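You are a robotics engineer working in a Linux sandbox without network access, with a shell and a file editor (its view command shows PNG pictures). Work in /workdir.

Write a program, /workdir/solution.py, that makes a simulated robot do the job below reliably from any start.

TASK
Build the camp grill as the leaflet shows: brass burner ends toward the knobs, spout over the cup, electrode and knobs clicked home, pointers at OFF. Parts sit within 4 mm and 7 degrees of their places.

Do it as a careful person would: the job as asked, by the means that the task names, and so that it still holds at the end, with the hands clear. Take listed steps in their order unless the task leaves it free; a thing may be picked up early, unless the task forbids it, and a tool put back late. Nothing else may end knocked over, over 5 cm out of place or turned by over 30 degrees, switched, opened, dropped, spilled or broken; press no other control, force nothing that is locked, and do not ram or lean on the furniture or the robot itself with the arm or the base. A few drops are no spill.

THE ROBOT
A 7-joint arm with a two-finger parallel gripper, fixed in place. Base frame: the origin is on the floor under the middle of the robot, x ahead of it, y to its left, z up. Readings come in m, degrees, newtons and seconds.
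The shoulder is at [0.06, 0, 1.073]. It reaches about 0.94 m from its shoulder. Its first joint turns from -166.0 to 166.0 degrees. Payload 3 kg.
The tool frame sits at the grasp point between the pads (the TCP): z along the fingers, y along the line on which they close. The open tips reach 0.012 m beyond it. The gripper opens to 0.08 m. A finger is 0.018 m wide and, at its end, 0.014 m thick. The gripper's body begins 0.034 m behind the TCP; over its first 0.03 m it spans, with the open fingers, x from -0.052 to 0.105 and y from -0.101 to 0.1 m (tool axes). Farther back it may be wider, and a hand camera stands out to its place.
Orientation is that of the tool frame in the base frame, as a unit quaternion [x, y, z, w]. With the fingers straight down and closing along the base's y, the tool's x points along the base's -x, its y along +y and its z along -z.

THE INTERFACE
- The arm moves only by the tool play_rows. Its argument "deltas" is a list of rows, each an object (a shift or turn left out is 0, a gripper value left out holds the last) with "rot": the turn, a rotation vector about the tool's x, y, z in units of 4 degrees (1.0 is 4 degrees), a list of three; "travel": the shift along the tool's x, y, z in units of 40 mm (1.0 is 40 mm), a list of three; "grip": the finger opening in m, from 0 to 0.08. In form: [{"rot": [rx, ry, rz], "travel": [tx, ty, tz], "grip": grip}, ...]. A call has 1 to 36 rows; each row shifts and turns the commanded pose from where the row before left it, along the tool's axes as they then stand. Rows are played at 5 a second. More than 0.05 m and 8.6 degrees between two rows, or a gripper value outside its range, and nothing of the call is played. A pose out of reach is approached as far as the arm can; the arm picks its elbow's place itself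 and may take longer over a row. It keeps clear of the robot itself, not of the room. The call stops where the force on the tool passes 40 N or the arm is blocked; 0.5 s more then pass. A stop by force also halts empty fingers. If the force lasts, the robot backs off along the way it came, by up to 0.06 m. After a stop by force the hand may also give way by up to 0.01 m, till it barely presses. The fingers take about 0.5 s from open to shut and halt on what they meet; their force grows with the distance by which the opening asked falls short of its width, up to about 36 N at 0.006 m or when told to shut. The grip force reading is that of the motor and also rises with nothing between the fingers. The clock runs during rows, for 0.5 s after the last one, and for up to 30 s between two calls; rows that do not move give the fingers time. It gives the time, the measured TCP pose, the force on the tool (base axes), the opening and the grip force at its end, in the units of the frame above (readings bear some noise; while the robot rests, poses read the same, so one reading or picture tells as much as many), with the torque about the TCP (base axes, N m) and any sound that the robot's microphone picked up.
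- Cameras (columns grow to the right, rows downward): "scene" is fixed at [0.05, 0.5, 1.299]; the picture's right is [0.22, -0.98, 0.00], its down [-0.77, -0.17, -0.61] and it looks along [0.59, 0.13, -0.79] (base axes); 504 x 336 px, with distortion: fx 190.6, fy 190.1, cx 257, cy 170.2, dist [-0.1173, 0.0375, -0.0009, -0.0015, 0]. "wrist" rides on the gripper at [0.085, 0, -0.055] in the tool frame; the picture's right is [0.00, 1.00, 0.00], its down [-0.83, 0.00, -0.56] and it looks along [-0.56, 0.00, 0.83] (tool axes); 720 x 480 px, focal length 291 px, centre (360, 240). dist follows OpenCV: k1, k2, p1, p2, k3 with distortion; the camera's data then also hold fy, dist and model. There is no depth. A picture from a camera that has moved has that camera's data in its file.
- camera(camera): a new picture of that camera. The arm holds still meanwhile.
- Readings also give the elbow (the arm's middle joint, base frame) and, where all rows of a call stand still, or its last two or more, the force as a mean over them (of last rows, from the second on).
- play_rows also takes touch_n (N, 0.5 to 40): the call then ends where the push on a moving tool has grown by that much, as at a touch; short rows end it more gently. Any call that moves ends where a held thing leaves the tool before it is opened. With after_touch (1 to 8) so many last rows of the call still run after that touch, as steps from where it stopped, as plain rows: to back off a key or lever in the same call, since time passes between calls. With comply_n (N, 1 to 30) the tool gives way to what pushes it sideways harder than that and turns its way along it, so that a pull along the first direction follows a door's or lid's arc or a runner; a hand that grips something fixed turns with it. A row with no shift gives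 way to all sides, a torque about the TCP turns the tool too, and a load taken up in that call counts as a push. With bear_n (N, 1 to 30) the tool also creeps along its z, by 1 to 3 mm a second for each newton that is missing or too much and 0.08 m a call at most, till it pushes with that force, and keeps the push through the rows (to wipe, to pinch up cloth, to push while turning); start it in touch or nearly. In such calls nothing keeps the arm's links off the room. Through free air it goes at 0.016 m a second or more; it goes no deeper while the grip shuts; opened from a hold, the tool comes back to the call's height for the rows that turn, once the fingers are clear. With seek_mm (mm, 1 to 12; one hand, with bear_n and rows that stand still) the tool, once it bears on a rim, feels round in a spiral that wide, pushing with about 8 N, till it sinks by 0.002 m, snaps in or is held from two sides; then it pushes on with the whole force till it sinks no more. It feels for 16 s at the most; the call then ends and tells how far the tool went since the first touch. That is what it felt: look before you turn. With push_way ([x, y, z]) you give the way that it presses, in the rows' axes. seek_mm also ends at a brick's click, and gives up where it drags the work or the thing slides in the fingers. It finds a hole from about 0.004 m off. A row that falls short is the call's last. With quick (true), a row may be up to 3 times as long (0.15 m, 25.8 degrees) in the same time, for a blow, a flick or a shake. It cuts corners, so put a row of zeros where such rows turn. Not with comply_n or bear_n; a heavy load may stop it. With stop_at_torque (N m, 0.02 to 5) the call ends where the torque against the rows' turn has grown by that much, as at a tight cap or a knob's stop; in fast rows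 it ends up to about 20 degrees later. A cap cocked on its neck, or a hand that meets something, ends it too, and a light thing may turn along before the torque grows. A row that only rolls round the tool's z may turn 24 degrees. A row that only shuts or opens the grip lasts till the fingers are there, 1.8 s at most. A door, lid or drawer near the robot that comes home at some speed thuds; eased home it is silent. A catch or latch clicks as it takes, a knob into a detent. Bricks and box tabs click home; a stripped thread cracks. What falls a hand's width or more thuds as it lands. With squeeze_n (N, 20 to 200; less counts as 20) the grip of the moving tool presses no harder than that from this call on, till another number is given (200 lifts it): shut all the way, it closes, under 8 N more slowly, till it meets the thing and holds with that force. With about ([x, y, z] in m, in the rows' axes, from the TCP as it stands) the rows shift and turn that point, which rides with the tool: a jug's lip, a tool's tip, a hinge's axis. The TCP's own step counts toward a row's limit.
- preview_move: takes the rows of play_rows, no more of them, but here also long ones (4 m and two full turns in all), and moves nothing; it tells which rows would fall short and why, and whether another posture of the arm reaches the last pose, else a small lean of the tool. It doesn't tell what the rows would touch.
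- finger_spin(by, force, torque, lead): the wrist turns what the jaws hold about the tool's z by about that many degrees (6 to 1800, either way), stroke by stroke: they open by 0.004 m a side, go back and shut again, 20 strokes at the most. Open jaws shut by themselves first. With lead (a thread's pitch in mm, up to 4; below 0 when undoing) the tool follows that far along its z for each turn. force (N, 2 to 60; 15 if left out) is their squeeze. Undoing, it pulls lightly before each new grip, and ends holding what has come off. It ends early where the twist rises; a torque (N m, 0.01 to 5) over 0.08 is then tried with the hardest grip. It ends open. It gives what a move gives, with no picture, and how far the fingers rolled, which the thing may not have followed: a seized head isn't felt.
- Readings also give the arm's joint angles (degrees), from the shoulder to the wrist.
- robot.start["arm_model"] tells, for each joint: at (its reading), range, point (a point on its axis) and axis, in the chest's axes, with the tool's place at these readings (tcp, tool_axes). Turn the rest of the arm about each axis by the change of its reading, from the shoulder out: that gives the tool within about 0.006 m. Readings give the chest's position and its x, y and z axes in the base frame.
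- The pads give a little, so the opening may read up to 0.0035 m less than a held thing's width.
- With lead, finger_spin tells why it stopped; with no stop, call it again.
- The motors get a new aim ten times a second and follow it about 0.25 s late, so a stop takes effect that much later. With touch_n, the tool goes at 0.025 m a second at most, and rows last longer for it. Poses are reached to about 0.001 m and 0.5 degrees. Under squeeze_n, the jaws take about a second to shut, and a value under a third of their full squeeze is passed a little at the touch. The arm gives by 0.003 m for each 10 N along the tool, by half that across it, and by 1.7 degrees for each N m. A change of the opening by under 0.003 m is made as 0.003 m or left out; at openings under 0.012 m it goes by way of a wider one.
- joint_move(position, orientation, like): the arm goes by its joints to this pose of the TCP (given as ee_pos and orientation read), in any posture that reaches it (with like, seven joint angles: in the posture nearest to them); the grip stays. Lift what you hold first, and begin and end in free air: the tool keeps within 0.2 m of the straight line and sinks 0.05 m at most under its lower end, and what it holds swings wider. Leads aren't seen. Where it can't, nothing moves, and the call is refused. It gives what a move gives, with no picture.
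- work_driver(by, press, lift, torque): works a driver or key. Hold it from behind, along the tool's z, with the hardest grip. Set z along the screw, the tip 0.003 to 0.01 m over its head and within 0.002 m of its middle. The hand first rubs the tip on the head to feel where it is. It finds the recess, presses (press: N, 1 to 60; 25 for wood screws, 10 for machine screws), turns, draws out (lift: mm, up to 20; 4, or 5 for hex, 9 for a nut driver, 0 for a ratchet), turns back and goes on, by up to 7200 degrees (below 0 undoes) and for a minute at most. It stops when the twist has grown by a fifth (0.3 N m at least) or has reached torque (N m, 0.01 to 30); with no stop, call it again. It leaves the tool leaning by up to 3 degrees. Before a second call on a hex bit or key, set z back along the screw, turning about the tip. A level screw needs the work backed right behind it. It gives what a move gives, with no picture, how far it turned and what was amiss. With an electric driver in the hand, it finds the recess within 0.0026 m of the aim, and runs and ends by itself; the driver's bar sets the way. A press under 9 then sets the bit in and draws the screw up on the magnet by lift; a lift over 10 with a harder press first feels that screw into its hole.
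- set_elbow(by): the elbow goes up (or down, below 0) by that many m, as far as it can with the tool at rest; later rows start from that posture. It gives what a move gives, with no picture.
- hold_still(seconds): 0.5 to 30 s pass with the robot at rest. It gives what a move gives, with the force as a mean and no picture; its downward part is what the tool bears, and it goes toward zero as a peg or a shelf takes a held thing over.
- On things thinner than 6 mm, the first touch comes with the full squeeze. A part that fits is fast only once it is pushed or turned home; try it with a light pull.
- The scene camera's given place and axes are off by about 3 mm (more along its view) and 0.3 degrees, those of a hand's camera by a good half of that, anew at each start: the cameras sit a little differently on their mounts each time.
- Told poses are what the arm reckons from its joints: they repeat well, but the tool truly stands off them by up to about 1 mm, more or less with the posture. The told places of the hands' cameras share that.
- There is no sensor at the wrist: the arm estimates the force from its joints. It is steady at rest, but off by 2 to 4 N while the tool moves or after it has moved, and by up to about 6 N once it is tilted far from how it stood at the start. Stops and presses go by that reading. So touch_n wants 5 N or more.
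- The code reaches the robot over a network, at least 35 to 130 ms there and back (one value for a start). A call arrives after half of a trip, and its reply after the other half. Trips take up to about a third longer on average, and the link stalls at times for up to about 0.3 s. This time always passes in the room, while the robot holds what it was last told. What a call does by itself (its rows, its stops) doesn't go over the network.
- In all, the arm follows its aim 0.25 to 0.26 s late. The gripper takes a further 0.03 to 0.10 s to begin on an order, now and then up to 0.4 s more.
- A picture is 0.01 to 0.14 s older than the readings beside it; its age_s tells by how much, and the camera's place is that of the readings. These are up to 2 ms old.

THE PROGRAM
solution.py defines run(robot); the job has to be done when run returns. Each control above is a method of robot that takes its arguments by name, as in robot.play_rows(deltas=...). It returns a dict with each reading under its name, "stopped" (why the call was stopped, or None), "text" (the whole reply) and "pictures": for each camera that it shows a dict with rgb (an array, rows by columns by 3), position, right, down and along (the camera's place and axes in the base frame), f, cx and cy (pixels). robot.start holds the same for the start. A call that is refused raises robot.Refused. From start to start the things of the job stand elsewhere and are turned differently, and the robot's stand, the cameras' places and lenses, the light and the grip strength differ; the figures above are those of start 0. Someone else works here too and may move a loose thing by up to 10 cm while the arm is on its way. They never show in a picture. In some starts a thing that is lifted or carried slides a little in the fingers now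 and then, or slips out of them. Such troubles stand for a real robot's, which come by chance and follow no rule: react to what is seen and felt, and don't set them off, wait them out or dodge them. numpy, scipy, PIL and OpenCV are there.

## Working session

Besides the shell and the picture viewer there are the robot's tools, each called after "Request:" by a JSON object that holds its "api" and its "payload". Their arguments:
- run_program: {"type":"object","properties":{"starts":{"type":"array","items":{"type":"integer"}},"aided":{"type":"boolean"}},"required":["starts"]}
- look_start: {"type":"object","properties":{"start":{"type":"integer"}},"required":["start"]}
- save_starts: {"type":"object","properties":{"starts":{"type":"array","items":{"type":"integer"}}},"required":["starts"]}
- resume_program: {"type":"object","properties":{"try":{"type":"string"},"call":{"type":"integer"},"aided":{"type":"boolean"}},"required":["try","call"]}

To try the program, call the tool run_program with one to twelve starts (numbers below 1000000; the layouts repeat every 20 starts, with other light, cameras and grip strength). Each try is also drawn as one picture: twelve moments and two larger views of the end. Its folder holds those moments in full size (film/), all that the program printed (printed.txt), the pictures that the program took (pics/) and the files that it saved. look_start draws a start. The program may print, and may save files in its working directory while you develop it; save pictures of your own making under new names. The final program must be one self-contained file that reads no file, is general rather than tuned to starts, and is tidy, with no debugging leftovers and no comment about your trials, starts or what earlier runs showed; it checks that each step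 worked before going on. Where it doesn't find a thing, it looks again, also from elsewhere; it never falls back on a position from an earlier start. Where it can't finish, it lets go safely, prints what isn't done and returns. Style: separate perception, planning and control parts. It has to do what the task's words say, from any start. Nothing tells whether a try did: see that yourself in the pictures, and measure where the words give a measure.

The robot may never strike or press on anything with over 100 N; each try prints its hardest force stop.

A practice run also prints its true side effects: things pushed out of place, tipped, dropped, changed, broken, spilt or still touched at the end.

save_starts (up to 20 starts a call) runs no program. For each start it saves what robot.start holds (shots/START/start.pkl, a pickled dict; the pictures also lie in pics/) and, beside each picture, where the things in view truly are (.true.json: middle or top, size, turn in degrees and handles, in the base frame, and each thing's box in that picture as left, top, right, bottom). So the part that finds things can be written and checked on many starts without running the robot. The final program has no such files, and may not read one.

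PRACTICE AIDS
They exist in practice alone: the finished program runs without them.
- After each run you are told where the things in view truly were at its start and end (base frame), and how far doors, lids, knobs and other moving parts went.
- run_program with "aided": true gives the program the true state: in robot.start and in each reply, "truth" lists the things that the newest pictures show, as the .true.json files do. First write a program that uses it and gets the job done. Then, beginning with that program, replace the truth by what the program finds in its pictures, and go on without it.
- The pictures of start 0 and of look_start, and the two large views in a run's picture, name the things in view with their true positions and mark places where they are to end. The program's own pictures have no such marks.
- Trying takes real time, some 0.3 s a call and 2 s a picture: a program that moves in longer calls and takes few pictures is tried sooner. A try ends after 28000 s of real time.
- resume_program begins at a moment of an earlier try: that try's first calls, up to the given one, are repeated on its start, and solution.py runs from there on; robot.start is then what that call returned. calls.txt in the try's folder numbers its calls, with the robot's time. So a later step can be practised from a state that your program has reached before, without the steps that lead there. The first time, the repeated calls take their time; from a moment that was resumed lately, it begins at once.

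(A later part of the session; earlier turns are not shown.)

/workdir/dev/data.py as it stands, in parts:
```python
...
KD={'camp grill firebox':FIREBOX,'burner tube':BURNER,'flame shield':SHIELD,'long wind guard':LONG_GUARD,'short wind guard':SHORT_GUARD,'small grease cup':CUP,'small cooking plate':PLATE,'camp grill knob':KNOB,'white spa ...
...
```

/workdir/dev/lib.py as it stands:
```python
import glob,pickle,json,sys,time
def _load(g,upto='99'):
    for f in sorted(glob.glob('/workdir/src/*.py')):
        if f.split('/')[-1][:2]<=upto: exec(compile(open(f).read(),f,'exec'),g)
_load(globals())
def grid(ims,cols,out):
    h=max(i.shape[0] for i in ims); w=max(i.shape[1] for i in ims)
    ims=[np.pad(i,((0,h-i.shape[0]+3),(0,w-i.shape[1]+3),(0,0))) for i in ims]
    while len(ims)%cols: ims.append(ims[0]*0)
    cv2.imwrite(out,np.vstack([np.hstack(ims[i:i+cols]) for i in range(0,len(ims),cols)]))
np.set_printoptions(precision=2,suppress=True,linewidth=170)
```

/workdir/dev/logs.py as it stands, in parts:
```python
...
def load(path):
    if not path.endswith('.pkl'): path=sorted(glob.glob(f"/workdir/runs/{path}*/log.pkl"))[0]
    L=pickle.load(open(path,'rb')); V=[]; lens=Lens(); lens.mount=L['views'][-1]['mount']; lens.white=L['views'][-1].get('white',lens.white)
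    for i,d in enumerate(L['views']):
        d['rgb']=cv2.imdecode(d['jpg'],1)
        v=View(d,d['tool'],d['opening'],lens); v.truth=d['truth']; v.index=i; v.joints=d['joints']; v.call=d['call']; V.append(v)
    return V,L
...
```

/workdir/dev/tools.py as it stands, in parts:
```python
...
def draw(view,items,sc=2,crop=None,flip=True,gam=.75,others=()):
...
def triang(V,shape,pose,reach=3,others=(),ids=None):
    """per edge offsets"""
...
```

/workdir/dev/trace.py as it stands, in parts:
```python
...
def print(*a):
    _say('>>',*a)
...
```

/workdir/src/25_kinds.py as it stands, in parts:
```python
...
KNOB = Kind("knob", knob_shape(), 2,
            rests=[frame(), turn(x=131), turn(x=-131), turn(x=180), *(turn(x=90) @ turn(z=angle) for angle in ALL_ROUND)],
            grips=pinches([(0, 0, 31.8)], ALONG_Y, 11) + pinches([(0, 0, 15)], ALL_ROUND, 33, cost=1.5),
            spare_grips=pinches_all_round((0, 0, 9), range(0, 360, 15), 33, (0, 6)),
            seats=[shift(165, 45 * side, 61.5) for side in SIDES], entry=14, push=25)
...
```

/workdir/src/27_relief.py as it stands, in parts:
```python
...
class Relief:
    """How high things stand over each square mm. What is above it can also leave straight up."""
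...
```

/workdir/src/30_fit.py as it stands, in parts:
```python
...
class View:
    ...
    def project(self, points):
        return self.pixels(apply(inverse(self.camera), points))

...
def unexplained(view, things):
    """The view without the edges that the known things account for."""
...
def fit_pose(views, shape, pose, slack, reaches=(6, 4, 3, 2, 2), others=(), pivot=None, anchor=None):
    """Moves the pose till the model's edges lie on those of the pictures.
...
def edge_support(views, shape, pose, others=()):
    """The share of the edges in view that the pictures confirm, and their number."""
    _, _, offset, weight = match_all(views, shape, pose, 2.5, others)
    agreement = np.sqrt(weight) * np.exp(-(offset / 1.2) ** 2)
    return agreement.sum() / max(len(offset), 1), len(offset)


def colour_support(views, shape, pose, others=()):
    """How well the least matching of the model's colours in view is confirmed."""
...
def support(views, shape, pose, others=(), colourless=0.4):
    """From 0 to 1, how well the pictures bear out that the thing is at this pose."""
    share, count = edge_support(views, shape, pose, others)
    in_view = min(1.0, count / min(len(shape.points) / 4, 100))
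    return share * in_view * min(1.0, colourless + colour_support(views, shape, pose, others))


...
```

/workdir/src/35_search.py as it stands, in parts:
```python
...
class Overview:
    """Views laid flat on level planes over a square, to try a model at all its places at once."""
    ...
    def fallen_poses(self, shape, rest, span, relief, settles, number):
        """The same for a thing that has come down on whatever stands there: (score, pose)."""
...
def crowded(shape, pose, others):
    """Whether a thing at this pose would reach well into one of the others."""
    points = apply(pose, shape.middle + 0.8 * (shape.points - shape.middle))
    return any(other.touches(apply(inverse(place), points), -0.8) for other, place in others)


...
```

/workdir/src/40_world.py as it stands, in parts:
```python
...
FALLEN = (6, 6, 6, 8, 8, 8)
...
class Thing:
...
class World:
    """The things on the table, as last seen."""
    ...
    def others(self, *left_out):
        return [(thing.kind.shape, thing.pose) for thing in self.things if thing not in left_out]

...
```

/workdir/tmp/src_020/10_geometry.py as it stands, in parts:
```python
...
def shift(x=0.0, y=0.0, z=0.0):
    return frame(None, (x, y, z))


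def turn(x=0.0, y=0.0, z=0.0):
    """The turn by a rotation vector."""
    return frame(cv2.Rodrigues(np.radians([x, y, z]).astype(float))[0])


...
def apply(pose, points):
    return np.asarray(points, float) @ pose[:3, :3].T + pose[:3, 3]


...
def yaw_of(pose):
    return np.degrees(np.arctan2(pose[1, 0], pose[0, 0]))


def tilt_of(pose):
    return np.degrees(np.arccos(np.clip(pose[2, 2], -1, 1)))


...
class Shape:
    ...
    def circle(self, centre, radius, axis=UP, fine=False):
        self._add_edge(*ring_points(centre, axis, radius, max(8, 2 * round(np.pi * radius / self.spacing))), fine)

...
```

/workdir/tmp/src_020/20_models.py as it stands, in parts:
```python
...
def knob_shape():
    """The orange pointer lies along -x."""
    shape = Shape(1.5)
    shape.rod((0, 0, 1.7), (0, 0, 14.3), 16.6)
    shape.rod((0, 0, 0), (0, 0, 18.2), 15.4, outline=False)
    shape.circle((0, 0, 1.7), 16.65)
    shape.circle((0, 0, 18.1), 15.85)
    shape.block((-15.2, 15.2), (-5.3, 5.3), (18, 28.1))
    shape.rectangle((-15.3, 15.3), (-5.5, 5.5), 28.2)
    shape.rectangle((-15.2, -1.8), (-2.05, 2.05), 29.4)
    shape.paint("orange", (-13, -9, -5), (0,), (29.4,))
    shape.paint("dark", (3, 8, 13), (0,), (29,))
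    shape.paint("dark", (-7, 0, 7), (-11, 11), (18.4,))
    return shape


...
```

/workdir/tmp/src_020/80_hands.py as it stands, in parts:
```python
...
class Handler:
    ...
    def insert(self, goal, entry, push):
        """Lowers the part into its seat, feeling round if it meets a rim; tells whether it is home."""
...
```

```bash
cd /workdir && cat src/75_scout.py src/80_hands.py src/90_job.py; cat dev/trace.py dev/spy.py dev/build.py dev/mkstate.py
```

```text
# ----------------------------------------------------------------------------
# Control: travelling and looking
# ----------------------------------------------------------------------------

SHOULDER = np.array([60.0, 0.0, 0.0])
SURVEY_SPOTS = ((12, 400), (12, 570), (45, 570), (78, 570), (78, 400), (45, 400))    # bearing, range
SURVEY_HEIGHT = 1080.0


def camera_at(position, heading, pitch):
    """The tool pose that has the camera at this position."""
    return shift(*position) @ tool_down(heading, pitch) @ shift(*-NOMINAL_MOUNT[:3, 3])


def bearing(angle):
    return turn(z=angle)[:3, 0]


class Gone(Trouble):
    """A thing is not where it was last seen."""

    def __init__(self, thing):
        super().__init__(f"the {thing.kind.name} is not where it was")
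        self.thing = thing


class Scout:
    """Takes the tool and its load through free air, and keeps the world up to date."""

    def __init__(self, arm, world, planner):
        self.arm, self.world, self.planner = arm, world, planner
        self.load, self.hold = None, None       # the held thing and its pose in the tool frame
        self.grip, self.width = None, 0.0       # how it was taken, and the opening that goes with hold

    def body(self):
        return self.planner.body(self.arm.opening, self.load and (self.load.kind.shape, self.hold))

    def travel(self, goal):
        arm = self.arm
        if max(gap(arm.pose, goal)) < 4:
            return
        for route in self.planner.routes(arm.pose, arm.joints, goal, self.body(), self.planner.relief()):
            if arm.can_follow([*route, goal]):
                if not arm.take_route(route, goal) or gap(arm.pose, goal)[0] > 10:
                    raise Trouble("the arm was stopped on its way")
                if abs(arm.joints[2]) > 20:
                    arm.raise_elbow()
                return
        raise Trouble("the arm found no way")

    def look(self):
        """A picture; with a load, it also tells how that now sits in the fingers."""
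        view = self.arm.look()
        if self.load:
            pried = (view.opening - self.width) * bool(self.grip.tilt)
            self.load.support, hold = find_in_hand(view, self.load.kind.shape, self.hold, pried)
            if self.load.support > 0.25:
                self.hold, self.width = hold, max(self.width, view.opening)
            view.riders.append((self.load.kind.shape, self.hold))
        return view

    def survey(self):
        """Pictures of the whole table from above."""
        views = []
        for angle, distance in SURVEY_SPOTS:
            pose = camera_at(SHOULDER + distance * bearing(angle) + SURVEY_HEIGHT * UP, angle, -15)
            if self.world.all(FIREBOX):
                self.travel(pose)
            elif not self.arm.move(pose, 35):
                raise Trouble("the arm was stopped on its way")
            views.append(self.look())
        return views

    def get_bearings(self):
        """Finds all things for the first time, and the camera's true place with the firebox's help."""
        arm, world = self.arm, self.world
        arm.set_fingers(80)
        arm.move(raised(arm.pose, max(0, 1050 - arm.pose[2, 3])))
        views = self.survey()
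        table = [SHOULDER + distance * bearing(angle) + TABLE_TOP * UP
                 for angle, distance in grid_of(np.arange(5, 85, 1.5), np.arange(400, 750, 15))]
        arm.lens.white = table_white(views, np.array(table))
        world.find_furnishings(views)
        if not world.all(FIREBOX):
            raise Trouble("the firebox was not found")
        firebox = world.one(FIREBOX)
        close = []
        for heading in (215, 135, 45, -45):
            self.travel(camera_at(firebox.middle - 70 * bearing(heading) + 215 * UP, heading, -12))
            close.append(self.look())
        firebox.pose = calibrate([views[2], views[5], *close], FIREBOX.shape, firebox.pose)
        for thing in world.things:
            if thing is not firebox:
                thing.pose = fit_pose(views, thing.kind.shape, thing.pose, RESTING, others=world.others(thing))
        world.find_parts(views)

    def look_round(self, point, distance, turns):
        """Pictures of a point from several sides."""
        views, heading = [], np.degrees(np.arctan2(point[1], point[0] - SHOULDER[0]))
        for angle in turns:
            pose = self.planner.viewpoint(point, distance, heading + angle, self.body())
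            if pose is not None:
                self.travel(pose)
                views.append(self.look())
        return views

    def confirm(self, thing, views):
        if not self.world.refit(thing, views):
            raise Gone(thing)

    def follow_firebox(self):
        """Checks that the firebox is where it was, and looks for it if it is not; tells whether it was."""
        firebox, views = self.world.one(FIREBOX), [self.look()]
        if not self.world.in_view(firebox, views) or self.world.refit(firebox, views):
            return True
        self.arm.move(raised(self.arm.pose, 60))
        if not self.world.find_moved(firebox, [*views, self.look()]):
            raise Gone(firebox)
        return False

    def track_down(self, point):
        """Brings the world up to date round a point, and over the whole table if a part is still missing."""
        world = self.world
        views = self.look_round(point, 220, (0, -75, 75))
        world.take_stock(views)
        for kind in world.missing():
            world.find_stray(kind, views, point, 230)
        if world.missing():
            views = self.survey()
            world.take_stock(views)
            world.find_furnishings(views)
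            world.find_parts(views)
            for kind in world.missing():
                world.find_stray(kind, views, np.array([*WORK_AREA[0], 0]), 500)
# ----------------------------------------------------------------------------
# Control: taking, sliding and putting
# ----------------------------------------------------------------------------

class Handler:
    """Takes parts and puts them into the firebox."""

    def __init__(self, scout):
        self.scout = scout
        self.arm, self.world, self.planner = scout.arm, scout.world, scout.planner

    def sink(self, goal, heights, touch=7):
        """Goes down in stages, each of which takes out the error left; stops at a touch."""
        for height in heights:
            way = self.arm.pose[2, 3] - goal[2, 3] - height
            if way > -2 and not self.arm.move(raised(goal, height), np.clip(way / 6, 1.2, 5), touch_n=touch):
                break
        return self.arm.pose[2, 3] - goal[2, 3]

    def rise(self, height):
        self.arm.play(self.arm.rows([raised(self.arm.pose, min(height, 15))], 4)
                      + self.arm.rows([raised(self.arm.pose, height)], 12, raised(self.arm.pose, min(height, 15))))

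    def guide(self, poses, step, touch):
        """Takes the held part through the poses."""
        self.arm.play(self.arm.rows([pose @ inverse(self.scout.hold) for pose in poses], step), touch_n=touch)

    def swing(self, pose, opening):
        """Tips the held plate up from its pose, or down to it; other parts stay as they are."""
        tilt = self.scout.grip.tilt
        if tilt:
            shares = np.linspace(0, 1, 9)[1:] if opening else np.linspace(1, 0, 9)
            self.guide([raised(pose @ tipped(share * tilt), 1.5 + 2 * share) for share in shares], 15, 14)

    def aim_at(self, thing, places, steepest):
        """Looks at the thing from ever closer; ends above it, with the plan for it."""
        views = []
        for height, aside in ((100, thing.kind.aside), (35, 0)):
            targets = [self.world.one(FIREBOX).pose @ place for place in places]
            plan = self.planner.best_plan(thing, targets, steepest)
            if plan is None:
                raise Trouble(f"the {thing.kind.name} can't be gripped where it lies")
            above = raised(thing.pose @ plan.grip.tool, height)
            self.scout.travel(above @ shift(y=-np.copysign(aside, above[:2, 1] @ above[:2, 3])))
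            views.append(self.scout.look())
            self.scout.confirm(thing, views)
        if np.any(np.greater(gap(self.arm.pose, raised(thing.pose @ plan.grip.tool, 35)), 8)):
            raise Trouble(f"the {thing.kind.name} lies otherwise than it seemed")
        return plan

    def slide(self, thing, plan):
        """Draws the thing along the plan's way with the fingertips resting on it."""
        arm, press = self.arm, thing.pose @ plan.grip.tool
        arm.set_fingers(plan.opening)
        if abs(self.sink(press, (12, 4, -5), 5)) < 3.5:
            offset = arm.pose[2, 3] - press[2, 3]
            way = [raised(thing.pose @ step @ plan.grip.tool, offset) for step in plan.way[1:]]
            arm.play(arm.rows(way, 6), bear_n=6)
            thing.pose = raised(arm.pose, -offset) @ inverse(plan.grip.tool)
        self.rise(40)
        arm.set_fingers(80)

    def take(self, thing, places, steepest=50):
        """Picks the thing up so that it can go to one of the places; tells to which."""
        arm, scout = self.arm, self.scout
        arm.set_fingers(80)
        for _ in range(3):
            plan = self.aim_at(thing, places, steepest)
            if plan.way is None:
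                break
            self.slide(thing, plan)
        else:
            raise Trouble(f"the {thing.kind.name} did not slide free")
        arm.set_fingers(plan.opening)
        self.sink(thing.pose @ plan.grip.tool, (14, 6))
        unloaded = arm.force[2]
        if self.sink(thing.pose @ plan.grip.tool, (-4 if plan.grip.tilt else 0,), 6) > 2:
            raise Trouble(f"the fingers met something beside the {thing.kind.name}")
        if arm.stopped or arm.force[2] - unloaded > 2:
            arm.move(raised(arm.pose, 0.8 if arm.stopped else 1.5))
        arm.set_fingers(0, squeeze_n=thing.kind.squeeze)
        arm.rest()
        if not -4 < arm.opening - plan.grip.width < 2.5:
            raise Trouble(f"the fingers missed the {thing.kind.name}")
        hold = inverse(arm.pose) @ thing.pose
        centred = inverse(plan.grip.tool)
        scout.load, scout.hold = thing, shift(*(hold - centred)[:3, 3] * (1, 0, 1)) @ centred
        self.world.things.remove(thing)
        scout.grip, scout.width = plan.grip, arm.opening
        self.swing(thing.pose, True)
        self.rise(30)
        scout.look()
        return plan.target

    def tool_for(self, place):
        return self.world.one(FIREBOX).pose @ place @ inverse(self.scout.hold)

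    def put(self, place, entry, push=0):
        """Brings the held part to a place in the firebox and lets go of it there."""
        scout, firebox, tilt = self.scout, self.world.one(FIREBOX), self.scout.grip.tilt
        top = max(apply(thing.pose, thing.kind.shape.hull)[:, 2].max() for thing in self.world.things
                  if thing is firebox or thing.seat is not None)
        hover, carried = max(entry + 30, top + 15 - TABLE_TOP - place[2, 3]), place @ tipped(tilt)
        for _ in range(4):
            above = raised(self.tool_for(carried), hover)
            scout.travel(self.planner.lookout(above, np.sign(tilt) * firebox.pose[:3, 1], scout.body()) if tilt else above)
            if not scout.follow_firebox():
                continue
            scout.travel(raised(self.tool_for(carried), hover))
            self.sink(self.tool_for(carried), (entry + 18, entry + 10))
            self.world.refit(firebox, [scout.look()], 4)
            self.swing(firebox.pose @ place, False)
            self.guide([firebox.pose @ place @ pose for pose in scout.load.kind.way_in], 1.5, 12)
            if self.insert(self.tool_for(place), entry, push):
                return self.release()
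            self.swing(firebox.pose @ place, True)
            self.rise(entry + 10)
        raise Trouble(f"the {scout.load.kind.name} did not go in")

    def insert(self, goal, entry, push):
        """Lowers the part into its seat, feeling round if it meets a rim; tells whether it is home."""
        arm, clicks = self.arm, self.arm.clicks
        if self.sink(goal, (entry + 5, entry + 1, 3, -5)) > max(entry - 3, 3.5):
            arm.play([{}] * 8, bear_n=push or 8, seek_mm=3)
        if push and arm.clicks == clicks:
            arm.play([{}] * 8, bear_n=push)
        self.short = arm.pose[2, 3] - goal[2, 3]
        return -4 < self.short < max(3, entry / 3) and (not push or arm.clicks > clicks)

    def put_back(self):
        """Sets the held part down where it came from."""
        scout, pose = self.scout, self.scout.load.pose
        scout.travel(raised(pose @ tipped(scout.grip.tilt) @ inverse(scout.hold), 35))
        self.swing(pose, False)
        self.sink(pose @ inverse(scout.hold), (12, 4, -8))
        self.release()

    def release(self):
        arm, scout = self.arm, self.scout
        thing, scout.load = scout.load, None
        thing.pose = arm.pose @ scout.hold
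        self.world.things.append(thing)
        arm.set_fingers(max(scout.grip.width, arm.opening) + RELEASE_GAP + 1.5)
        self.rise(60)
        arm.set_fingers(80)
# ----------------------------------------------------------------------------
# The job
# ----------------------------------------------------------------------------

MOST_TROUBLES = 12


class Job:
    def __init__(self, robot):
        self.arm, self.world = Arm(robot), World()
        self.planner = Planner(self.arm.kinematics, self.world)
        self.scout = Scout(self.arm, self.world, self.planner)
        self.handler = Handler(self.scout)

    def stand_up(self, electrode):
        """Stands the lying electrode in a post, where it can be gripped from above."""
        places = [pose for x, y in POSTS for pose in turned_alike(ELECTRODE, shift(x, y, POST_TOP - 9.5))]
        self.handler.put(places[self.handler.take(electrode, places, 95)], 9)

    def install(self, kind):
        world = self.world
        if not world.loose(kind):
            raise Trouble(f"no {kind.name} was found")
        if kind is ELECTRODE and tilt_of(world.one(kind).pose) > 45:
            self.stand_up(world.one(kind))
        seats, places = zip(*[(seat, pose) for seat in world.free_seats(kind)
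                              for pose in turned_alike(kind, kind.seats[seat])])
        targets = [world.one(FIREBOX).pose @ place for place in places]
        thing = min(world.loose(kind), key=lambda thing: min(
            (plan.cost for plan in self.planner.plans(thing, targets)), default=np.inf))
        choice = self.handler.take(thing, places)
        self.handler.put(places[choice], kind.entry, kind.push)
        view = self.scout.look()
        world.refit(world.one(FIREBOX), [view], 4)
        self.scout.confirm(thing, [view])
        thing.seat = seats[choice]
        if not world.sits_well(thing):
            raise Trouble(f"the {kind.name} may not sit right")
        print(f"{kind.name} in place")

    def recover(self, trouble):
        """Empties the hand, gets clear and finds out anew how things stand."""
        arm, scout = self.arm, self.scout
        point = trouble.thing.middle if isinstance(trouble, Gone) else np.array([*arm.pose[:2, 3], TABLE_TOP + 20])
        if isinstance(trouble, Dropped):
            scout.load = None
        if scout.load:
            self.handler.put_back()
        else:
            arm.set_fingers(arm.opening + 4)
            self.handler.rise(40)
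            arm.set_fingers(80)
        scout.track_down(point)

    def undone(self):
        return [kind for kind in ORDER if self.world.free_seats(kind)]

    def inspect(self):
        """Looks the grill over from three sides; parts that don't sit right are loose again."""
        self.world.take_stock(self.scout.look_round(self.world.one(FIREBOX).middle, 230, (-70, 70, 0)))
        if self.undone():
            raise Trouble(f"the {self.undone()[0].name} is out of place")

    def build(self):
        trouble = None
        for _ in range(MOST_TROUBLES):
            try:
                if not self.world.all(FIREBOX):
                    self.scout.get_bearings()
                elif trouble:
                    self.recover(trouble)
                while self.undone():
                    self.install(self.undone()[0])
                return self.inspect()
            except (Trouble, self.arm.robot.Refused) as error:
                print(error)
                trouble = error


def run(robot):
    Job(robot).build()
import traceback
_LOG=[]
def _say(*a):
    _LOG.append(f'[{len(_S.calls)}|v{len(_S.views)-1}] '+' '.join(str(x) for x in a))
np.set_printoptions(precision=1,suppress=True,linewidth=200)
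def _wrap(cls,name,after=None,before=None):
    f=getattr(cls,name)
    def g(self,*a,**k):
        b=before(self,*a,**k) if before else None
        r=f(self,*a,**k)
        if after: after(self,r,b,*a,**k)
        return r
    setattr(cls,name,g)
_wrap(World,'refit',before=lambda s,t,*a,**k:t.pose.copy(),after=lambda s,r,b,t,*a,**k:_say('refit',t.kind.name,'%.2f'%t.support,to_twist(inverse(b)@t.pose),'z%.1f'%t.pose[2,3]))
def _look_after(s,r,b):
    _S.views[-1]['world']=[(t.kind.name,t.pose.copy(),t.seat) for t in s.world.things]
    if s.load:
        _S.views[-1]['load']=(s.load.kind.name,s.hold.copy(),b)
        _say('hold','%.2f'%s.load.support,to_twist(s.hold@inverse(b)),'o%.1f'%s.arm.opening,'F',s.arm.force)
_wrap(Scout,'look',before=lambda s:None if s.hold is None else s.hold.copy(),after=_look_after)
_wrap(Handler,'sink',after=lambda s,r,b,goal,h,*a,**k:_say('sink',h[-1],'err',(s.arm.pose-goal)[:3,3],rotation_vector(inverse(goal)@s.arm.pose),'F',s.arm.force,str(s.arm.stopped)[:30]))
_wrap(Handler,'swing',after=lambda s,r,b,p,o:s.scout.grip.tilt and _say('swing',o,s.scout.grip.tilt,to_twist(inverse(p)@s.arm.pose@s.scout.hold),'o%.1f'%s.arm.opening,'F',s.arm.force,str(s.arm.stopped)[:30]))
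_wrap(Handler,'guide',after=lambda s,r,b,p,*a:len(p)==5 and _say('guide',to_twist(inverse(p[-1])@s.arm.pose@s.scout.hold),'F',s.arm.force,str(s.arm.stopped)[:30]))
_wrap(Planner,'best_plan',after=lambda s,r,b,t,*a:_say('plan',t.kind.name,r and ('%.1f'%r.cost,r.opening,r.grip.tool[:3,3],'h%.0f'%heading_of(t.pose@r.grip.tool),'p%.0f'%(180-tilt_of(t.pose@r.grip.tool)),r.way and len(r.way))))
_wrap(Handler,'put',after=lambda s,r,b,*a:_say('put short %.1f'%s.short,'clicks',s.arm.clicks))
_wrap(Scout,'travel',after=lambda s,r,b,*a:_say('q',s.arm.joints.round().astype(int)))
def _truth(kind=None): return [(t['name'][-10:],t['centre'],t['yaw'],t['tilt']) for t in _S.truth or [] if t['name'].split()[-1] in kind.name+' tube'*(kind is BURNER)]
_wrap(World,'find_stray',after=lambda s,r,b,k,*a:_say('stray',k.name,[(t.middle,'%.0f %.0f'%(yaw_of(t.pose),tilt_of(t.pose))) for t in s.loose(k)],'TRUE',_truth(k)))
_wrap(World,'find_moved',after=lambda s,r,b,t,*a:_say('moved',t.kind.name,r,t.pose[:3,3]))
_wrap(Job,'recover',before=lambda s,t:_say('RECOVER',t,s.scout.load and s.scout.load.kind.name,s.arm.pose[:3,3],s.arm.stopped))
def _inst(s,r,b,k):
    t=max(s.world.all(k),key=lambda t:s.world.things.index(t)); _say('seat',k.name,apply(inverse(s.world.seat_pose(k,t.seat)),t.middle)-k.shape.middle)
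_wrap(Job,'install',after=_inst)
MOST_TROUBLES=5
_print=print
def print(*a):
    _say('>>',*a)
_run=run
def run(robot):
    global _S
    _S=Spy(robot); t0=time.process_time()
    try: _run(_S)
    except Exception: _say(traceback.format_exc()); _print(traceback.format_exc()[-300:])
    finally:
        _print([l.split('>> ')[1][4:] for l in _LOG if '>> ' in l and 'in place' not in l][:5])
        _say('cpu %.0f'%(time.process_time()-t0)); open('trace.txt','w').write('\n'.join(_LOG)+'\n'); _S.save()
import pickle, time
class Spy:
    """development only: logs calls, pictures and truth"""
    def __init__(s,robot):
        s.r=robot; s.start=robot.start; s.Refused=robot.Refused; s.calls=[]; s.truth=robot.start.get('truth'); s.views=[]; s.notes=[]
    def __getattr__(s,name):
        f=getattr(s.r,name)
        def call(**kw):
            rep=f(**kw)
            if rep.get('truth'): s.truth=rep['truth']
            s.calls.append((name,kw,{k:v for k,v in rep.items() if k!='pictures'}))
            return rep
        return call
    def save(s):
        pickle.dump(dict(views=s.views,calls=s.calls,notes=s.notes,start={k:v for k,v in s.start.items() if k!='pictures'}),open('log.pkl','wb'))
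_look=Arm.look
def _spy_look(self):
    v=_look(self); s=self.robot
    v.index=len(s.views)
    s.views.append(dict(jpg=cv2.imencode('.png',v.rgb)[1],f=v.focal,cx=v.centre[0]+.5,cy=v.centre[1]+.5,tool=v.tool.copy(),opening=v.opening,mount=v.lens.mount.copy(),white=v.lens.white.copy(),truth=s.truth,joints=self.joints,call=len(s.calls)))
    return v
Arm.look=_spy_look
import glob,sys
# build.py [extra files...]  -> solution.py
parts=[open(f).read().rstrip('\n') for f in sorted(glob.glob('/workdir/src/*.py'))]+[open(f).read().rstrip('\n') for f in sys.argv[1:]]
open('/workdir/solution.py','w').write('\n\n\n'.join(parts)+'\n')
# mkstate.py RUN VIEW -> dev/state.py (restores the world as it was after that view; resume at the printed call)
import pickle,sys,glob,base64
L=pickle.load(open(sorted(glob.glob(f'/workdir/runs/{sys.argv[1]}*/log.pkl'))[0],'rb')); i=int(sys.argv[2])
d=L['views'][i]; w=L['views'][min(i+1,len(L['views'])-1)]
S=dict(world=w['world'],mount=w['mount'],white=w['white'],start={k:L['start'][k] for k in('arm_model','chest position')})
open('/workdir/dev/state.py','w').write(f'''import base64
_ST=pickle.loads(base64.b64decode({base64.b64encode(pickle.dumps(S))!r}))
def _restore(self):
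    KN={{k.name:k for k in (FIREBOX,LEAFLET,PLATE_TRAY,BURNER_TRAY,*ORDER)}}
    self.arm.lens.mount,self.arm.lens.white=_ST['mount'],_ST['white']
    self.world.things=[Thing(KN[n],p,s) for n,p,s in _ST['world']]
    self.look()
Scout.get_bearings=_restore
_ai=Arm.__init__
def _arm_init(self,robot):
    robot.start=dict(robot.start,**_ST['start']); _ai(self,robot)
Arm.__init__=_arm_init
''')
print('resume at call',d['call']-1,[(n[:9],s) for n,p,s in w['world']])
```

```bash
cd /workdir && cat tmp/s1.py; cat dev/ov.py dev/logs.py dev/data.py dev/slips.py; tail -20 runs/020_start12/trace.txt | cut -c1-220
```

```text
import sys; sys.path.insert(0,'dev')
from data import *
KN={k.name:k for k in KD.values()}
V,L=load(sys.argv[1]); kind=eval(sys.argv[2]); idx=list(map(int,sys.argv[3:]))
W=World(); W.things=[Thing(KN[n],p,s) for n,p,s in L['views'][idx[-1]+1]['world']]
T=[t for t in V[idx[-1]].truth if KD.get(t['name']) is kind]; print([(t['centre'],t['yaw'],t['tilt']) for t in T],[t.middle for t in W.all(kind)])
t0=time.time(); c=V[idx[0]-1].tool[:3,3]
for q,p in W.strays(kind,[V[i] for i in idx],c,200)[:6]: print('%.2f'%q,apply(p,kind.shape.middle),'%.0f %.0f'%(yaw_of(p),tilt_of(p)))
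print(time.time()-t0)
from data import *
# ov.py run cols scale crop idx... : overlay of world model
V,L=load(sys.argv[1]); KN={k.name:k for k in KD.values()}; ims=[]
sc=float(sys.argv[3]); crop=None if sys.argv[4]=='-' else list(map(int,sys.argv[4].split(',')))
for i in map(int,sys.argv[5:]):
    v=V[i]; d=L['views'][i]; W=[(KN[n].shape,p) for n,p,_ in L['views'][min(i+0,len(V)-1)].get('world',[])]
    im=np.clip(v.rgb*v.gain,0,255)[...,::-1]
    im=cv2.resize((255*(im/255.)**.75).astype(np.uint8),None,fx=sc,fy=sc,interpolation=cv2.INTER_CUBIC)
    items=list(W)
    if 'load' in d: items.append((KN[d['load'][0]].shape,v.tool@d['load'][1]))
    for k,(shape,pose) in enumerate(items):
        pts,pix,n,_=visible_edges(v,shape,pose,items[:k]+items[k+1:])
        if not len(pts): continue
        off,st=nearest_edges(v,pix,n,2.5)
        for p,o,s in zip(pix,off,st): cv2.circle(im,tuple(np.round(((p+.5)*sc-.5)*16).astype(int)),14,(0,255,0) if abs(o)<1 and s>3 else (0,0,255),-1,cv2.LINE_AA,4)
    im=im[::-1,::-1]
    if crop: im=im[int(crop[1]*sc):int(crop[3]*sc),int(crop[0]*sc):int(crop[2]*sc)]
    im=im.copy(); cv2.putText(im,str(i),(5,20),0,.6,(0,255,255),2); ims.append(im)
grid(ims,int(sys.argv[2]),'/workdir/tmp/a.png')
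from lib import *
def load(path):
    if not path.endswith('.pkl'): path=sorted(glob.glob(f"/workdir/runs/{path}*/log.pkl"))[0]
    L=pickle.load(open(path,'rb')); V=[]; lens=Lens(); lens.mount=L['views'][-1]['mount']; lens.white=L['views'][-1].get('white',lens.white)
    for i,d in enumerate(L['views']):
        d['rgb']=cv2.imdecode(d['jpg'],1)
        v=View(d,d['tool'],d['opening'],lens); v.truth=d['truth']; v.index=i; v.joints=d['joints']; v.call=d['call']; V.append(v)
    return V,L
def show(V,cols=3,sc=.9,out='/workdir/tmp/a.png',crop=None):
    ims=[]
    for v in V:
        im=np.clip(v.rgb*v.gain,0,255)[...,::-1]
        im=(255*(im/255.)**.8).astype(np.uint8)[::-1,::-1]
        if crop: im=im[crop[1]:crop[3],crop[0]:crop[2]]
        im=cv2.resize(im,None,fx=sc,fy=sc,interpolation=cv2.INTER_CUBIC if sc>1 else cv2.INTER_AREA).copy()
        cv2.putText(im,str(v.index),(5,20),0,.6,(0,255,255),2); ims.append(im)
    grid(ims,cols,out)
if __name__=='__main__':
    V,L=load(sys.argv[1]); idx=[]
    for a in sys.argv[5:]: idx+= list(range(int(a.split(':')[0]),int(a.split(':')[1]))) if ':' in a else [int(a)]
    show([V[i] for i in idx if i<len(V)],int(sys.argv[2]),float(sys.argv[3]),crop=None if sys.argv[4]=='-' else list(map(int,sys.argv[4].split(','))))
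from logs import *; import tools
KD={'camp grill firebox':FIREBOX,'burner tube':BURNER,'flame shield':SHIELD,'long wind guard':LONG_GUARD,'short wind guard':SHORT_GUARD,'small grease cup':CUP,'small cooking plate':PLATE,'camp grill knob':KNOB,'white spark electrode':ELECTRODE,'camp grill leaflet':LEAFLET,'burner tray':BURNER_TRAY,'camp grill plate tray':PLATE_TRAY}
SH={n:k.shape for n,k in KD.items()}
def tpose(t):
    n=t['name']; c=np.array(t['centre'])*1e3; z=t['foot_top_z'][0]*1e3
    p=planar(c[0],c[1],z,t['yaw'])
    if 'firebox' in n: return p@shift(-27,17.7,0)
    if 'cooking' in n: return p@shift(0,8,0)
    if 'electrode' in n and t['tilt']>45: return planar(c[0],c[1],z+6.5,t['yaw'])@turn(x=90)@shift(z=-22)
    return p
def truth_of(V):
    T={}
    for v in V:
        for t in v.truth: T[(t['name'],tuple(np.round(t['centre'],2)))]=t
    return [(t['name'],tpose(t)) for t in T.values()]
def surveys(cal=True):
    C=pickle.load(open('/workdir/tmp/cal.pkl','rb'))
    for d,(m,p) in C.items():
        V,L=load('/workdir/'+d+'/log.pkl')
        g=grid_of(np.arange(-200,950,15),np.arange(-200,950,15),[740]); r=np.hypot(g[:,0]-60,g[:,1]); az=np.degrees(np.arctan2(g[:,1],g[:,0]-60))
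        V[0].lens.white=table_white(V[:6],g[(r>400)&(r<750)&(az>5)&(az<85)])
        if cal: V[0].lens.mount=m
        yield d[5:],V,truth_of(V)
def layout(s):
    T={}
    for k in (s,s+20,s+40):
        for f in glob.glob(f'/workdir/shots/{k}/pics/*.true.json'):
            J=json.load(open(f)); J=J if isinstance(J,list) else J.get('things',J)
            for t in J: T[(t['name'],tuple(np.round(t['centre'],2)))]=t
    W=World(); W.things=[Thing(KD[t['name']],tpose(t)) for t in T.values() if t['name'] in KD]
    for k in (PLATE_TRAY,BURNER_TRAY):
        if W.one(k) and W.one(k).pose[:2,1]@W.one(k).pose[:2,3]<0: W.one(k).pose=W.one(k).pose@turn(z=180)
    return W
def layout_full(s):
    W=layout(s)
    def away(p): return p if p[:2,1]@p[:2,3]>0 else p@turn(z=180)
    if not W.one(PLATE_TRAY): W.things.append(Thing(PLATE_TRAY,away(W.one(LONG_GUARD).pose)@shift(0,-142,-4)))
    if not W.one(BURNER_TRAY):
        g=max((away(g.pose) for g in W.all(SHORT_GUARD)),key=lambda p:p[:2,1]@p[:2,3]); W.things.append(Thing(BURNER_TRAY,g@shift(20,-142,-4)))
    return W
import pickle,sys,glob,numpy as np
np.set_printoptions(precision=0,suppress=True,linewidth=200)
for f in sorted(sum([glob.glob(f'/workdir/runs/{a}*/log.pkl') for a in sys.argv[1:]],[])):
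    L=pickle.load(open(f,'rb')); C=[(i,c) for i,c in enumerate(L['calls']) if 'ee_pos' in c[2]]; g=None; n=0
    for i,(name,kw,r) in C:
        if 'squeeze_n' in kw: g=(i,r); n+=1
        if 'left the tool' in str(r['stopped']) and g:
            print(f.split('/')[-2],'grip#',n,'call',i+1,'w%.0f'%(g[1]['gripper_width']*1e3),'dt %.1f'%(r['time']-g[1]['time']),'moved',(np.array(r['ee_pos'])-g[1]['ee_pos'])*1e3,'at',np.array(r['ee_pos'])*1e3,r.get('heard'))
    print('   ',f.split('/')[-2],'grips',n)
[491|v91] q [47 28 -2 86  1 80 -1]
[495|v92] q [69 28 11 86 -5 80  3]
[499|v93] q [ 65  -1  13 127   0  68   0]
[503|v94] q [ 47   0  -2 127   0  68   0]
[505|v95] refit firebox 0.80 [ 0.1 -0.3  0.2 -0.  -0.1  0. ] z740.3
[505|v95] refit leaflet 0.69 [ 0.4  0.7  0.   0.  -0.  -0.2] z742.7
[505|v95] refit plate tray 0.82 [-0.   0.2 -0.1  0.  -0.  -0. ] z740.4
[505|v95] refit burner tray 0.84 [ 0.  -0.2  0.4 -0.  -0.   0. ] z740.8
[505|v95] refit long wind guard 0.76 [ 0.1  0.1  0.2  0.  -0.1 -0.1] z743.9
[505|v95] refit short wind guard 0.75 [ 0.3  0.3 -0.   0.  -0.   0.2] z744.3
[505|v95] refit short wind guard 0.78 [ 0.6  0.  -0.1  0.   0.  -0.4] z744.3
[505|v95] refit cooking plate 0.82 [-0.1  0.2 -0.1  0.  -0.  -0. ] z743.6
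[505|v95] refit electrode 0.75 [ 0.1 -0.   0.  -0.   0.   0. ] z762.4
[505|v95] refit flame shield 0.82 [ 1.6 -0.3 -0.5  0.   0.  -0. ] z792.5
[505|v95] refit flame shield 0.80 [ 0.7  0.1  0.1  0.  -0.   0.1] z792.9
[505|v95] refit grease cup 0.80 [ 0.  -0.7 -0.3 -0.   0.   0.4] z769.3
[505|v95] refit knob 0.66 [-0.7 -0.1 -0.2 -0.  -0.   0.6] z801.4
[505|v95] stray knob [] TRUE [('grill knob', [0.426, 0.291, 0.814], -47.0, 131), ('grill knob', [0.392, 0.256, 0.816], -45.0, 0)]
[505|v95] >> no knob was found
[505|v95] cpu 257
```

```bash
cd /workdir/dev && python3 - <<'E'
from data import *
V,L=load('020_start12')
ims=[]
for i in (54,55,56):
    v=V[i]; p=v.project(np.array([[426,291,814.]]))[0].astype(int); print(p)
    im=np.clip(v.rgb*v.gain,0,255)[...,::-1]; im=(255*(im/255.)**.6).astype(np.uint8)
    ims.append(cv2.resize(im[max(0,p[1]-45):p[1]+45,p[0]-45:p[0]+45],None,fx=5,fy=5,interpolation=cv2.INTER_CUBIC))
grid(ims,3,'/workdir/tmp/a.png')
E
cat lib.py | head -30; cat tools.py | head -50
```

```text
[349 140]
[286 206]
[427 190]
import glob,pickle,json,sys,time
def _load(g,upto='99'):
    for f in sorted(glob.glob('/workdir/src/*.py')):
        if f.split('/')[-1][:2]<=upto: exec(compile(open(f).read(),f,'exec'),g)
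_load(globals())
def grid(ims,cols,out):
    h=max(i.shape[0] for i in ims); w=max(i.shape[1] for i in ims)
    ims=[np.pad(i,((0,h-i.shape[0]+3),(0,w-i.shape[1]+3),(0,0))) for i in ims]
    while len(ims)%cols: ims.append(ims[0]*0)
    cv2.imwrite(out,np.vstack([np.hstack(ims[i:i+cols]) for i in range(0,len(ims),cols)]))
np.set_printoptions(precision=2,suppress=True,linewidth=170)
from lib import *
def told_tool(d):
    cam=frame(Rotation.from_matrix(np.array([d['right'],d['down'],d['along']]).T).as_matrix(),np.array(d['position'])*1e3)
    return cam@inverse(NOMINAL_MOUNT)
def load_views(path,mount=None):
    L=pickle.load(open(path,'rb'))
    mount=Lens()
    off=np.mean([told_tool(d)[:3,3]-d['p']*1e3 for d in L],0)
    V=[View(d,shift(*-off)@told_tool(d),d['w']*1e3,mount) for d in L]
    for v,d in zip(V,L): v.truth=d.get('truth'); v.tag=d.get('tag')
    return V
def draw(view,items,sc=2,crop=None,flip=True,gam=.75,others=()):
    im=np.clip(view.rgb*view.gain,0,255)[...,::-1]
    im=cv2.resize((255*(im/255.)**gam).astype(np.uint8),None,fx=sc,fy=sc,interpolation=cv2.INTER_CUBIC)
    allp=[]
    for shape,pose in items:
        pts,pix,n,_=visible_edges(view,shape,pose,others)
        if not len(pts): continue
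        off,st=nearest_edges(view,pix,n,2.5); allp.append(pix)
        for p,o,s in zip(pix,off,st):
            col=(0,255,0) if abs(o)<1 and s>3 else (0,0,255)
            cv2.circle(im,tuple(np.round(((p+.5)*sc-.5)*16).astype(int)),16,col,-1,cv2.LINE_AA,4)
    if crop is not None and allp:
        c=np.vstack(allp); c=((c.min(0)+c.max(0))/2*sc).astype(int)
        im=np.pad(im,((crop,crop),(crop,crop),(0,0)))[c[1]+crop//2:c[1]+crop//2+crop,c[0]+crop//2:c[0]+crop//2+crop]
    return np.ascontiguousarray(im[::-1,::-1] if flip else im)
def triang(V,shape,pose,reach=3,others=(),ids=None):
    """per edge offsets"""
    rows={}
    for v in V:
        pts,pix,n,idx=visible_edges(v,shape,pose,others,reach)
        if not len(pts): continue
        _,a,o,w=match_edges(v,shape,pose,reach,others); a=a@pose[:3,:3]
        for k,i in enumerate(idx):
            if i<len(shape.points): rows.setdefault(shape.edge_ids[i],[]).append((i,a[k,:3],o[k],w[k]))
    for e in sorted(rows):
        if ids is not None and e not in ids: continue
        I,A,o,w=map(np.array,zip(*rows[e])); P=shape.points[shape.edge_ids==e]; T=shape.tangents[shape.edge_ids==e]
        circ=np.ptp(T,axis=0).max()>.5; c=P.mean(0)
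        if circ: A=np.c_[A,(A*unit(shape.points[I]-c)).sum(1)]
        S=np.ones(A.shape[1])*2
        st=robust_solve(A,o,w,S,np.zeros(len(S)),reach*.5); st=robust_solve(A,o-A@st,w,S,np.zeros(len(S)),.7)+st
        inl=((abs(o-A@st)<.7)*w).sum()/len(o)
        print(f'{e:3d}','circ' if circ else 'line',c,('r=%.2f'%np.linalg.norm(P[0]-c) if circ else 'xyz'[abs(T[0]).argmax()]),'->',c+st[:3],('r=%.2f'%(np.linalg.norm(P[0]-c)+st[3]) if circ else ''),f'n={len(o)} inl={inl:.2f}')
def rect(v,pose,plane,h,ra,rb,res=.1,step=5,gam=.75,label=''):
    a=np.arange(ra[0],ra[1],res); b=np.arange(rb[1],rb[0],-res)
    A,B=np.meshgrid(a,b); H=np.full_like(A,h)
    P=np.stack({'z':(A,B,H),'y':(A,H,B),'x':(H,A,B)}[plane],-1)
    vs=v if isinstance(v,list) else [v]
    st=[]
```

View /workdir/tmp/a.png

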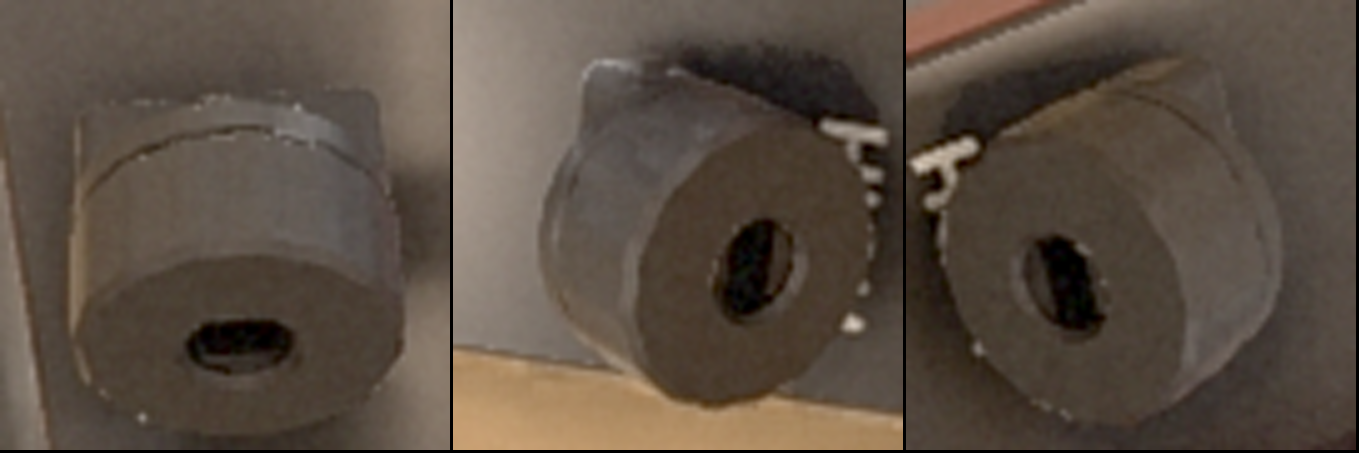

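```bash
cd /workdir/dev && sed -n 50,80p tools.py; python3 - <<'E'
from data import *
from tools import *
V,L=load('020_start12'); vs=[V[i] for i in (54,55,56)]
s=knob_shape(); n0=s.edge_ids.max()
s.circle((0,0,0),15.5); s.circle((0,0,0),5.5); s.circle((0,0,14.3),16.6)
best=[]
for yaw in (-47,133):
  for sg in (1,-1):
    p=shift(426,291,814)@turn(z=yaw)@turn(x=131*sg)@shift(z=-14.5)
    p=fit_pose(vs,s,p,FALLEN,(8,6,4,3,2,2)); best.append((edge_support(vs,s,p)[0],yaw,sg,p))
for b in best: print(b[:3],apply(b[3],s.middle),tilt_of(b[3]))
p=max(best,key=lambda b:b[0])[3]
triang(vs,s,p)
pickle.dump(p,open('/workdir/tmp/kn.pkl','wb'))
grid([draw(v,[(s,p)],5,450) for v in vs],3,'/workdir/tmp/a.png')
E
```

```text
    st=[]
    for w in vs:
        px=w.project(apply(pose,P))
        if len(vs)>1 and not w.shows(apply(pose,P[::20,::20].reshape(-1,3))).all(): continue
        st.append(cv2.remap(np.clip(w.rgb*w.gain,0,255)[...,::-1].astype('f4'),px.astype('f4'),None,cv2.INTER_CUBIC))
    im=(255*(np.clip(np.median(st,0),0,255)/255.)**gam).astype(np.uint8).copy(); ov=im.copy()
    for g in np.arange(np.ceil(ra[0]/step)*step,ra[1],step):
        x=int(round((g-ra[0])/res)); cv2.line(ov,(x,0),(x,im.shape[0]),(0,255,0),1)
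    for g in np.arange(np.ceil(rb[0]/step)*step,rb[1],step):
        y=int(round((rb[1]-g)/res)); cv2.line(ov,(0,y),(im.shape[1],y),(0,255,0),1)
    im=cv2.addWeighted(im,.7,ov,.3,0)
    k=1 if step/res>35 else 2
    for g in np.arange(np.ceil(ra[0]/step/k)*step*k,ra[1],step*k): cv2.putText(im,f'{g:g}',(int((g-ra[0])/res)-8,12),0,.42,(0,255,255),1)
    for g in np.arange(np.ceil(rb[0]/step/k)*step*k,rb[1],step*k): cv2.putText(im,f'{g:g}',(0,int((rb[1]-g)/res)+4),0,.42,(0,255,255),1)
    cv2.putText(im,f'{label} {plane}={h}',(40,im.shape[0]-8),0,.5,(255,255,0),1)
    return im
def best(V,pose,pt,direction,k=0):
    """view that sees pt best from the given local direction"""
    w=apply(pose,pt); sc=[]
    for v in V:
        d=v.camera[:3,3]-w; ok=v.shows(w+np.array([[0,0,0],[8,8,0],[-8,-8,0],[8,-8,0],[-8,8,0.]])).all()
        sc.append(ok*max(0,unit(d)@pose[:3,:3]@unit(direction))**4/np.linalg.norm(d))
    return V[np.argsort(sc)[::-1][k]]
def get16():
    V=load_views('runs/004_start16/log.pkl'); S=firebox_shape()
    pose=calibrate(V[:30],S,planar(334.7,368.8,740,-45.64))
    return V,S,pose
(np.float64(0.6200754446044824), -47, 1) [426.1  292.16 815.21] 132.5040643530955
(np.float64(0.2752548181968564), -47, -1) [426.24 290.16 811.57] 134.71369167021444
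(np.float64(0.271303449492307), 133, 1) [425.72 290.47 811.35] 135.92759115543763
(np.float64(0.6165061731552495), 133, -1) [426.1  292.17 815.21] 132.50267323216696
  0 circ [-0.  -0.   1.7] r=16.65 -> [ 0.18 -0.39  1.8 ] r=16.67 n=192 inl=0.57
  1 circ [-0.  -0.  18.1] r=15.85 -> [-0.07 -0.12 17.38] r=16.26 n=93 inl=0.55
  3 line [15.3  0.  28.2] y -> [15.31  0.   28.73]  n=9 inl=0.18
  4 line [-0.   5.5 28.2] x -> [-0.    6.6  26.87]  n=37 inl=0.54
  5 line [-15.3   0.   28.2] y -> [-15.36   0.    28.55]  n=10 inl=0.78
  9 line [-15.2  -0.   29.4] y -> [-15.2  -0.   29.4]  n=3 inl=1.00
 10 circ [-0. -0.  0.] r=15.50 -> [ 0.18 -0.42  0.53] r=15.72 n=192 inl=0.61
 11 circ [ 0. -0.  0.] r=5.50 -> [0.16 0.14 1.03] r=5.33 n=72 inl=0.67
 12 circ [-0.  -0.  14.3] r=16.60 -> [ 0.32 -0.09 13.53] r=17.03 n=110 inl=0.53
```

View /workdir/tmp/a.png

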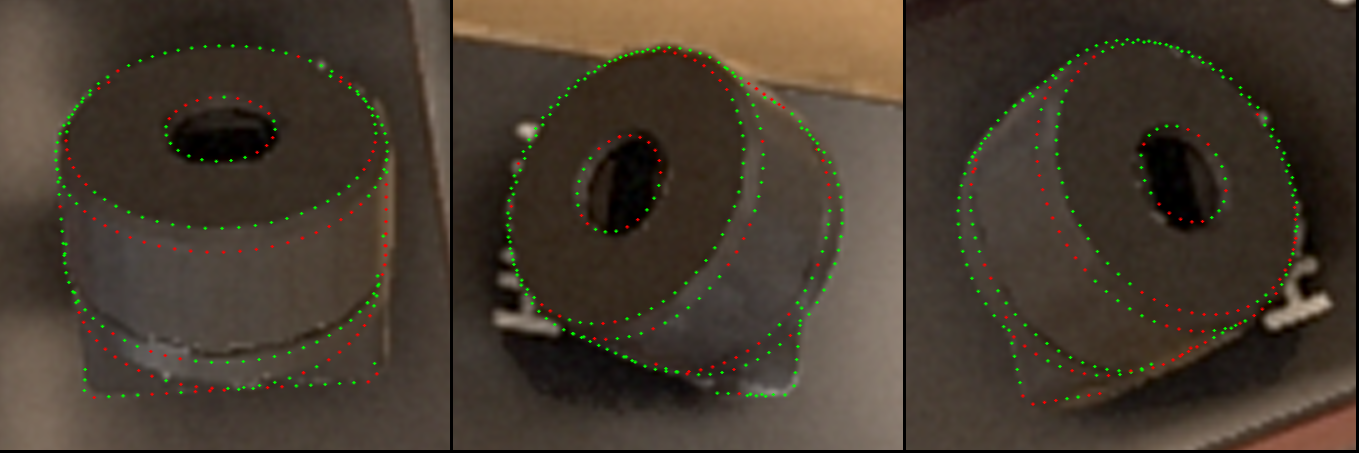

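```bash
cd /workdir && python3 - <<'E'
import sys; sys.path.insert(0,'/workdir/dev'); from ed import sub
sub('20_models.py','''    shape.circle((0, 0, 1.7), 16.65)
    shape.circle((0, 0, 18.1), 15.85)
''','''    for height, radius in ((0.2, 5.3), (0.2, 15.6), (1.7, 16.65), (13.8, 16.7), (18.1, 15.85)):
        shape.circle((0, 0, height), radius)
''')
E
cat > tmp/s2.py <<'E'
import sys; sys.path.insert(0,'dev')
from data import *
KN={k.name:k for k in KD.values()}
V,L=load('020_start12'); kind=KNOB; idx=[54,55,56]
W=World(); W.things=[Thing(KN[n],p,s) for n,p,s in L['views'][idx[-1]+1]['world']]
p=pickle.load(open('tmp/kn.pkl','rb')); others=W.others()
views=[unexplained(V[i],others) for i in idx]
print('support true',support(views,kind.shape,p,others),edge_support(views,kind.shape,p,others),colour_support(views,kind.shape,p,others),crowded(kind.shape,p,others))
ov=Overview(views,(426,291,0),150,2.5); rel=Relief(others,0)
for rest in kind.rests[:5]:
    for sc,q in ov.fallen_poses(kind.shape,rest,360,rel,False,4): print('%.2f'%sc,apply(q,kind.shape.middle),'%.0f %.0f'%(yaw_of(q),tilt_of(q)))
    print()
E
python3 tmp/s2.py; python3 tmp/s1.py 020_start12 KNOB 54 55 56
```

```text
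support true 0.24916504063477396 (np.float64(0.6229126015869348), 734) 0.0 False
0.85 [424.75 289.75 813.2 ] 131 0
0.77 [362.25 302.25 828.26] 131 0
0.72 [339.75 322.25 826.28] 147 0
0.72 [477.25 329.75 813.14] 147 0

0.56 [379.75 262.25 827.88] -37 131
0.55 [424.75 292.25 813.08] -62 131
0.53 [314.75 392.25 811.99] -137 131
0.44 [284.75 417.25 774.27] -124 131

0.56 [424.75 292.25 813.08] 137 131
0.53 [382.25 262.25 828.  ] 149 131
0.52 [312.25 382.25 817.96] 87 131
0.43 [334.75 369.75 774.21] -50 131

0.51 [427.25 294.75 813.19] 110 180
0.51 [387.25 267.25 828.72] -47 180
0.43 [319.75 387.25 810.98] -47 180
0.36 [282.25 267.25 754.05] 141 180

1.12 [319.75 379.75 776.32] 129 90
1.04 [404.75 389.75 823.17] -39 90
0.97 [329.75 339.75 823.86] -39 90
0.97 [424.75 327.25 815.18] 39 90

[([0.426, 0.291, 0.814], -47.0, 131), ([-0.021, 0.544, 0.758], 128.0, 0)] [array([-20.63, 543.24, 758.4 ])]
0.16 [320.72 378.55 774.29] 134 91
0.12 [443.67 306.54 833.86] 93 93
0.11 [316.32 351.08 828.72] -44 88
0.07 [444.05 333.7  830.74] -125 90
0.07 [350.74 443.97 827.36] 126 91
0.05 [401.53 392.79 828.4 ] -46 93
11.533811807632446
```

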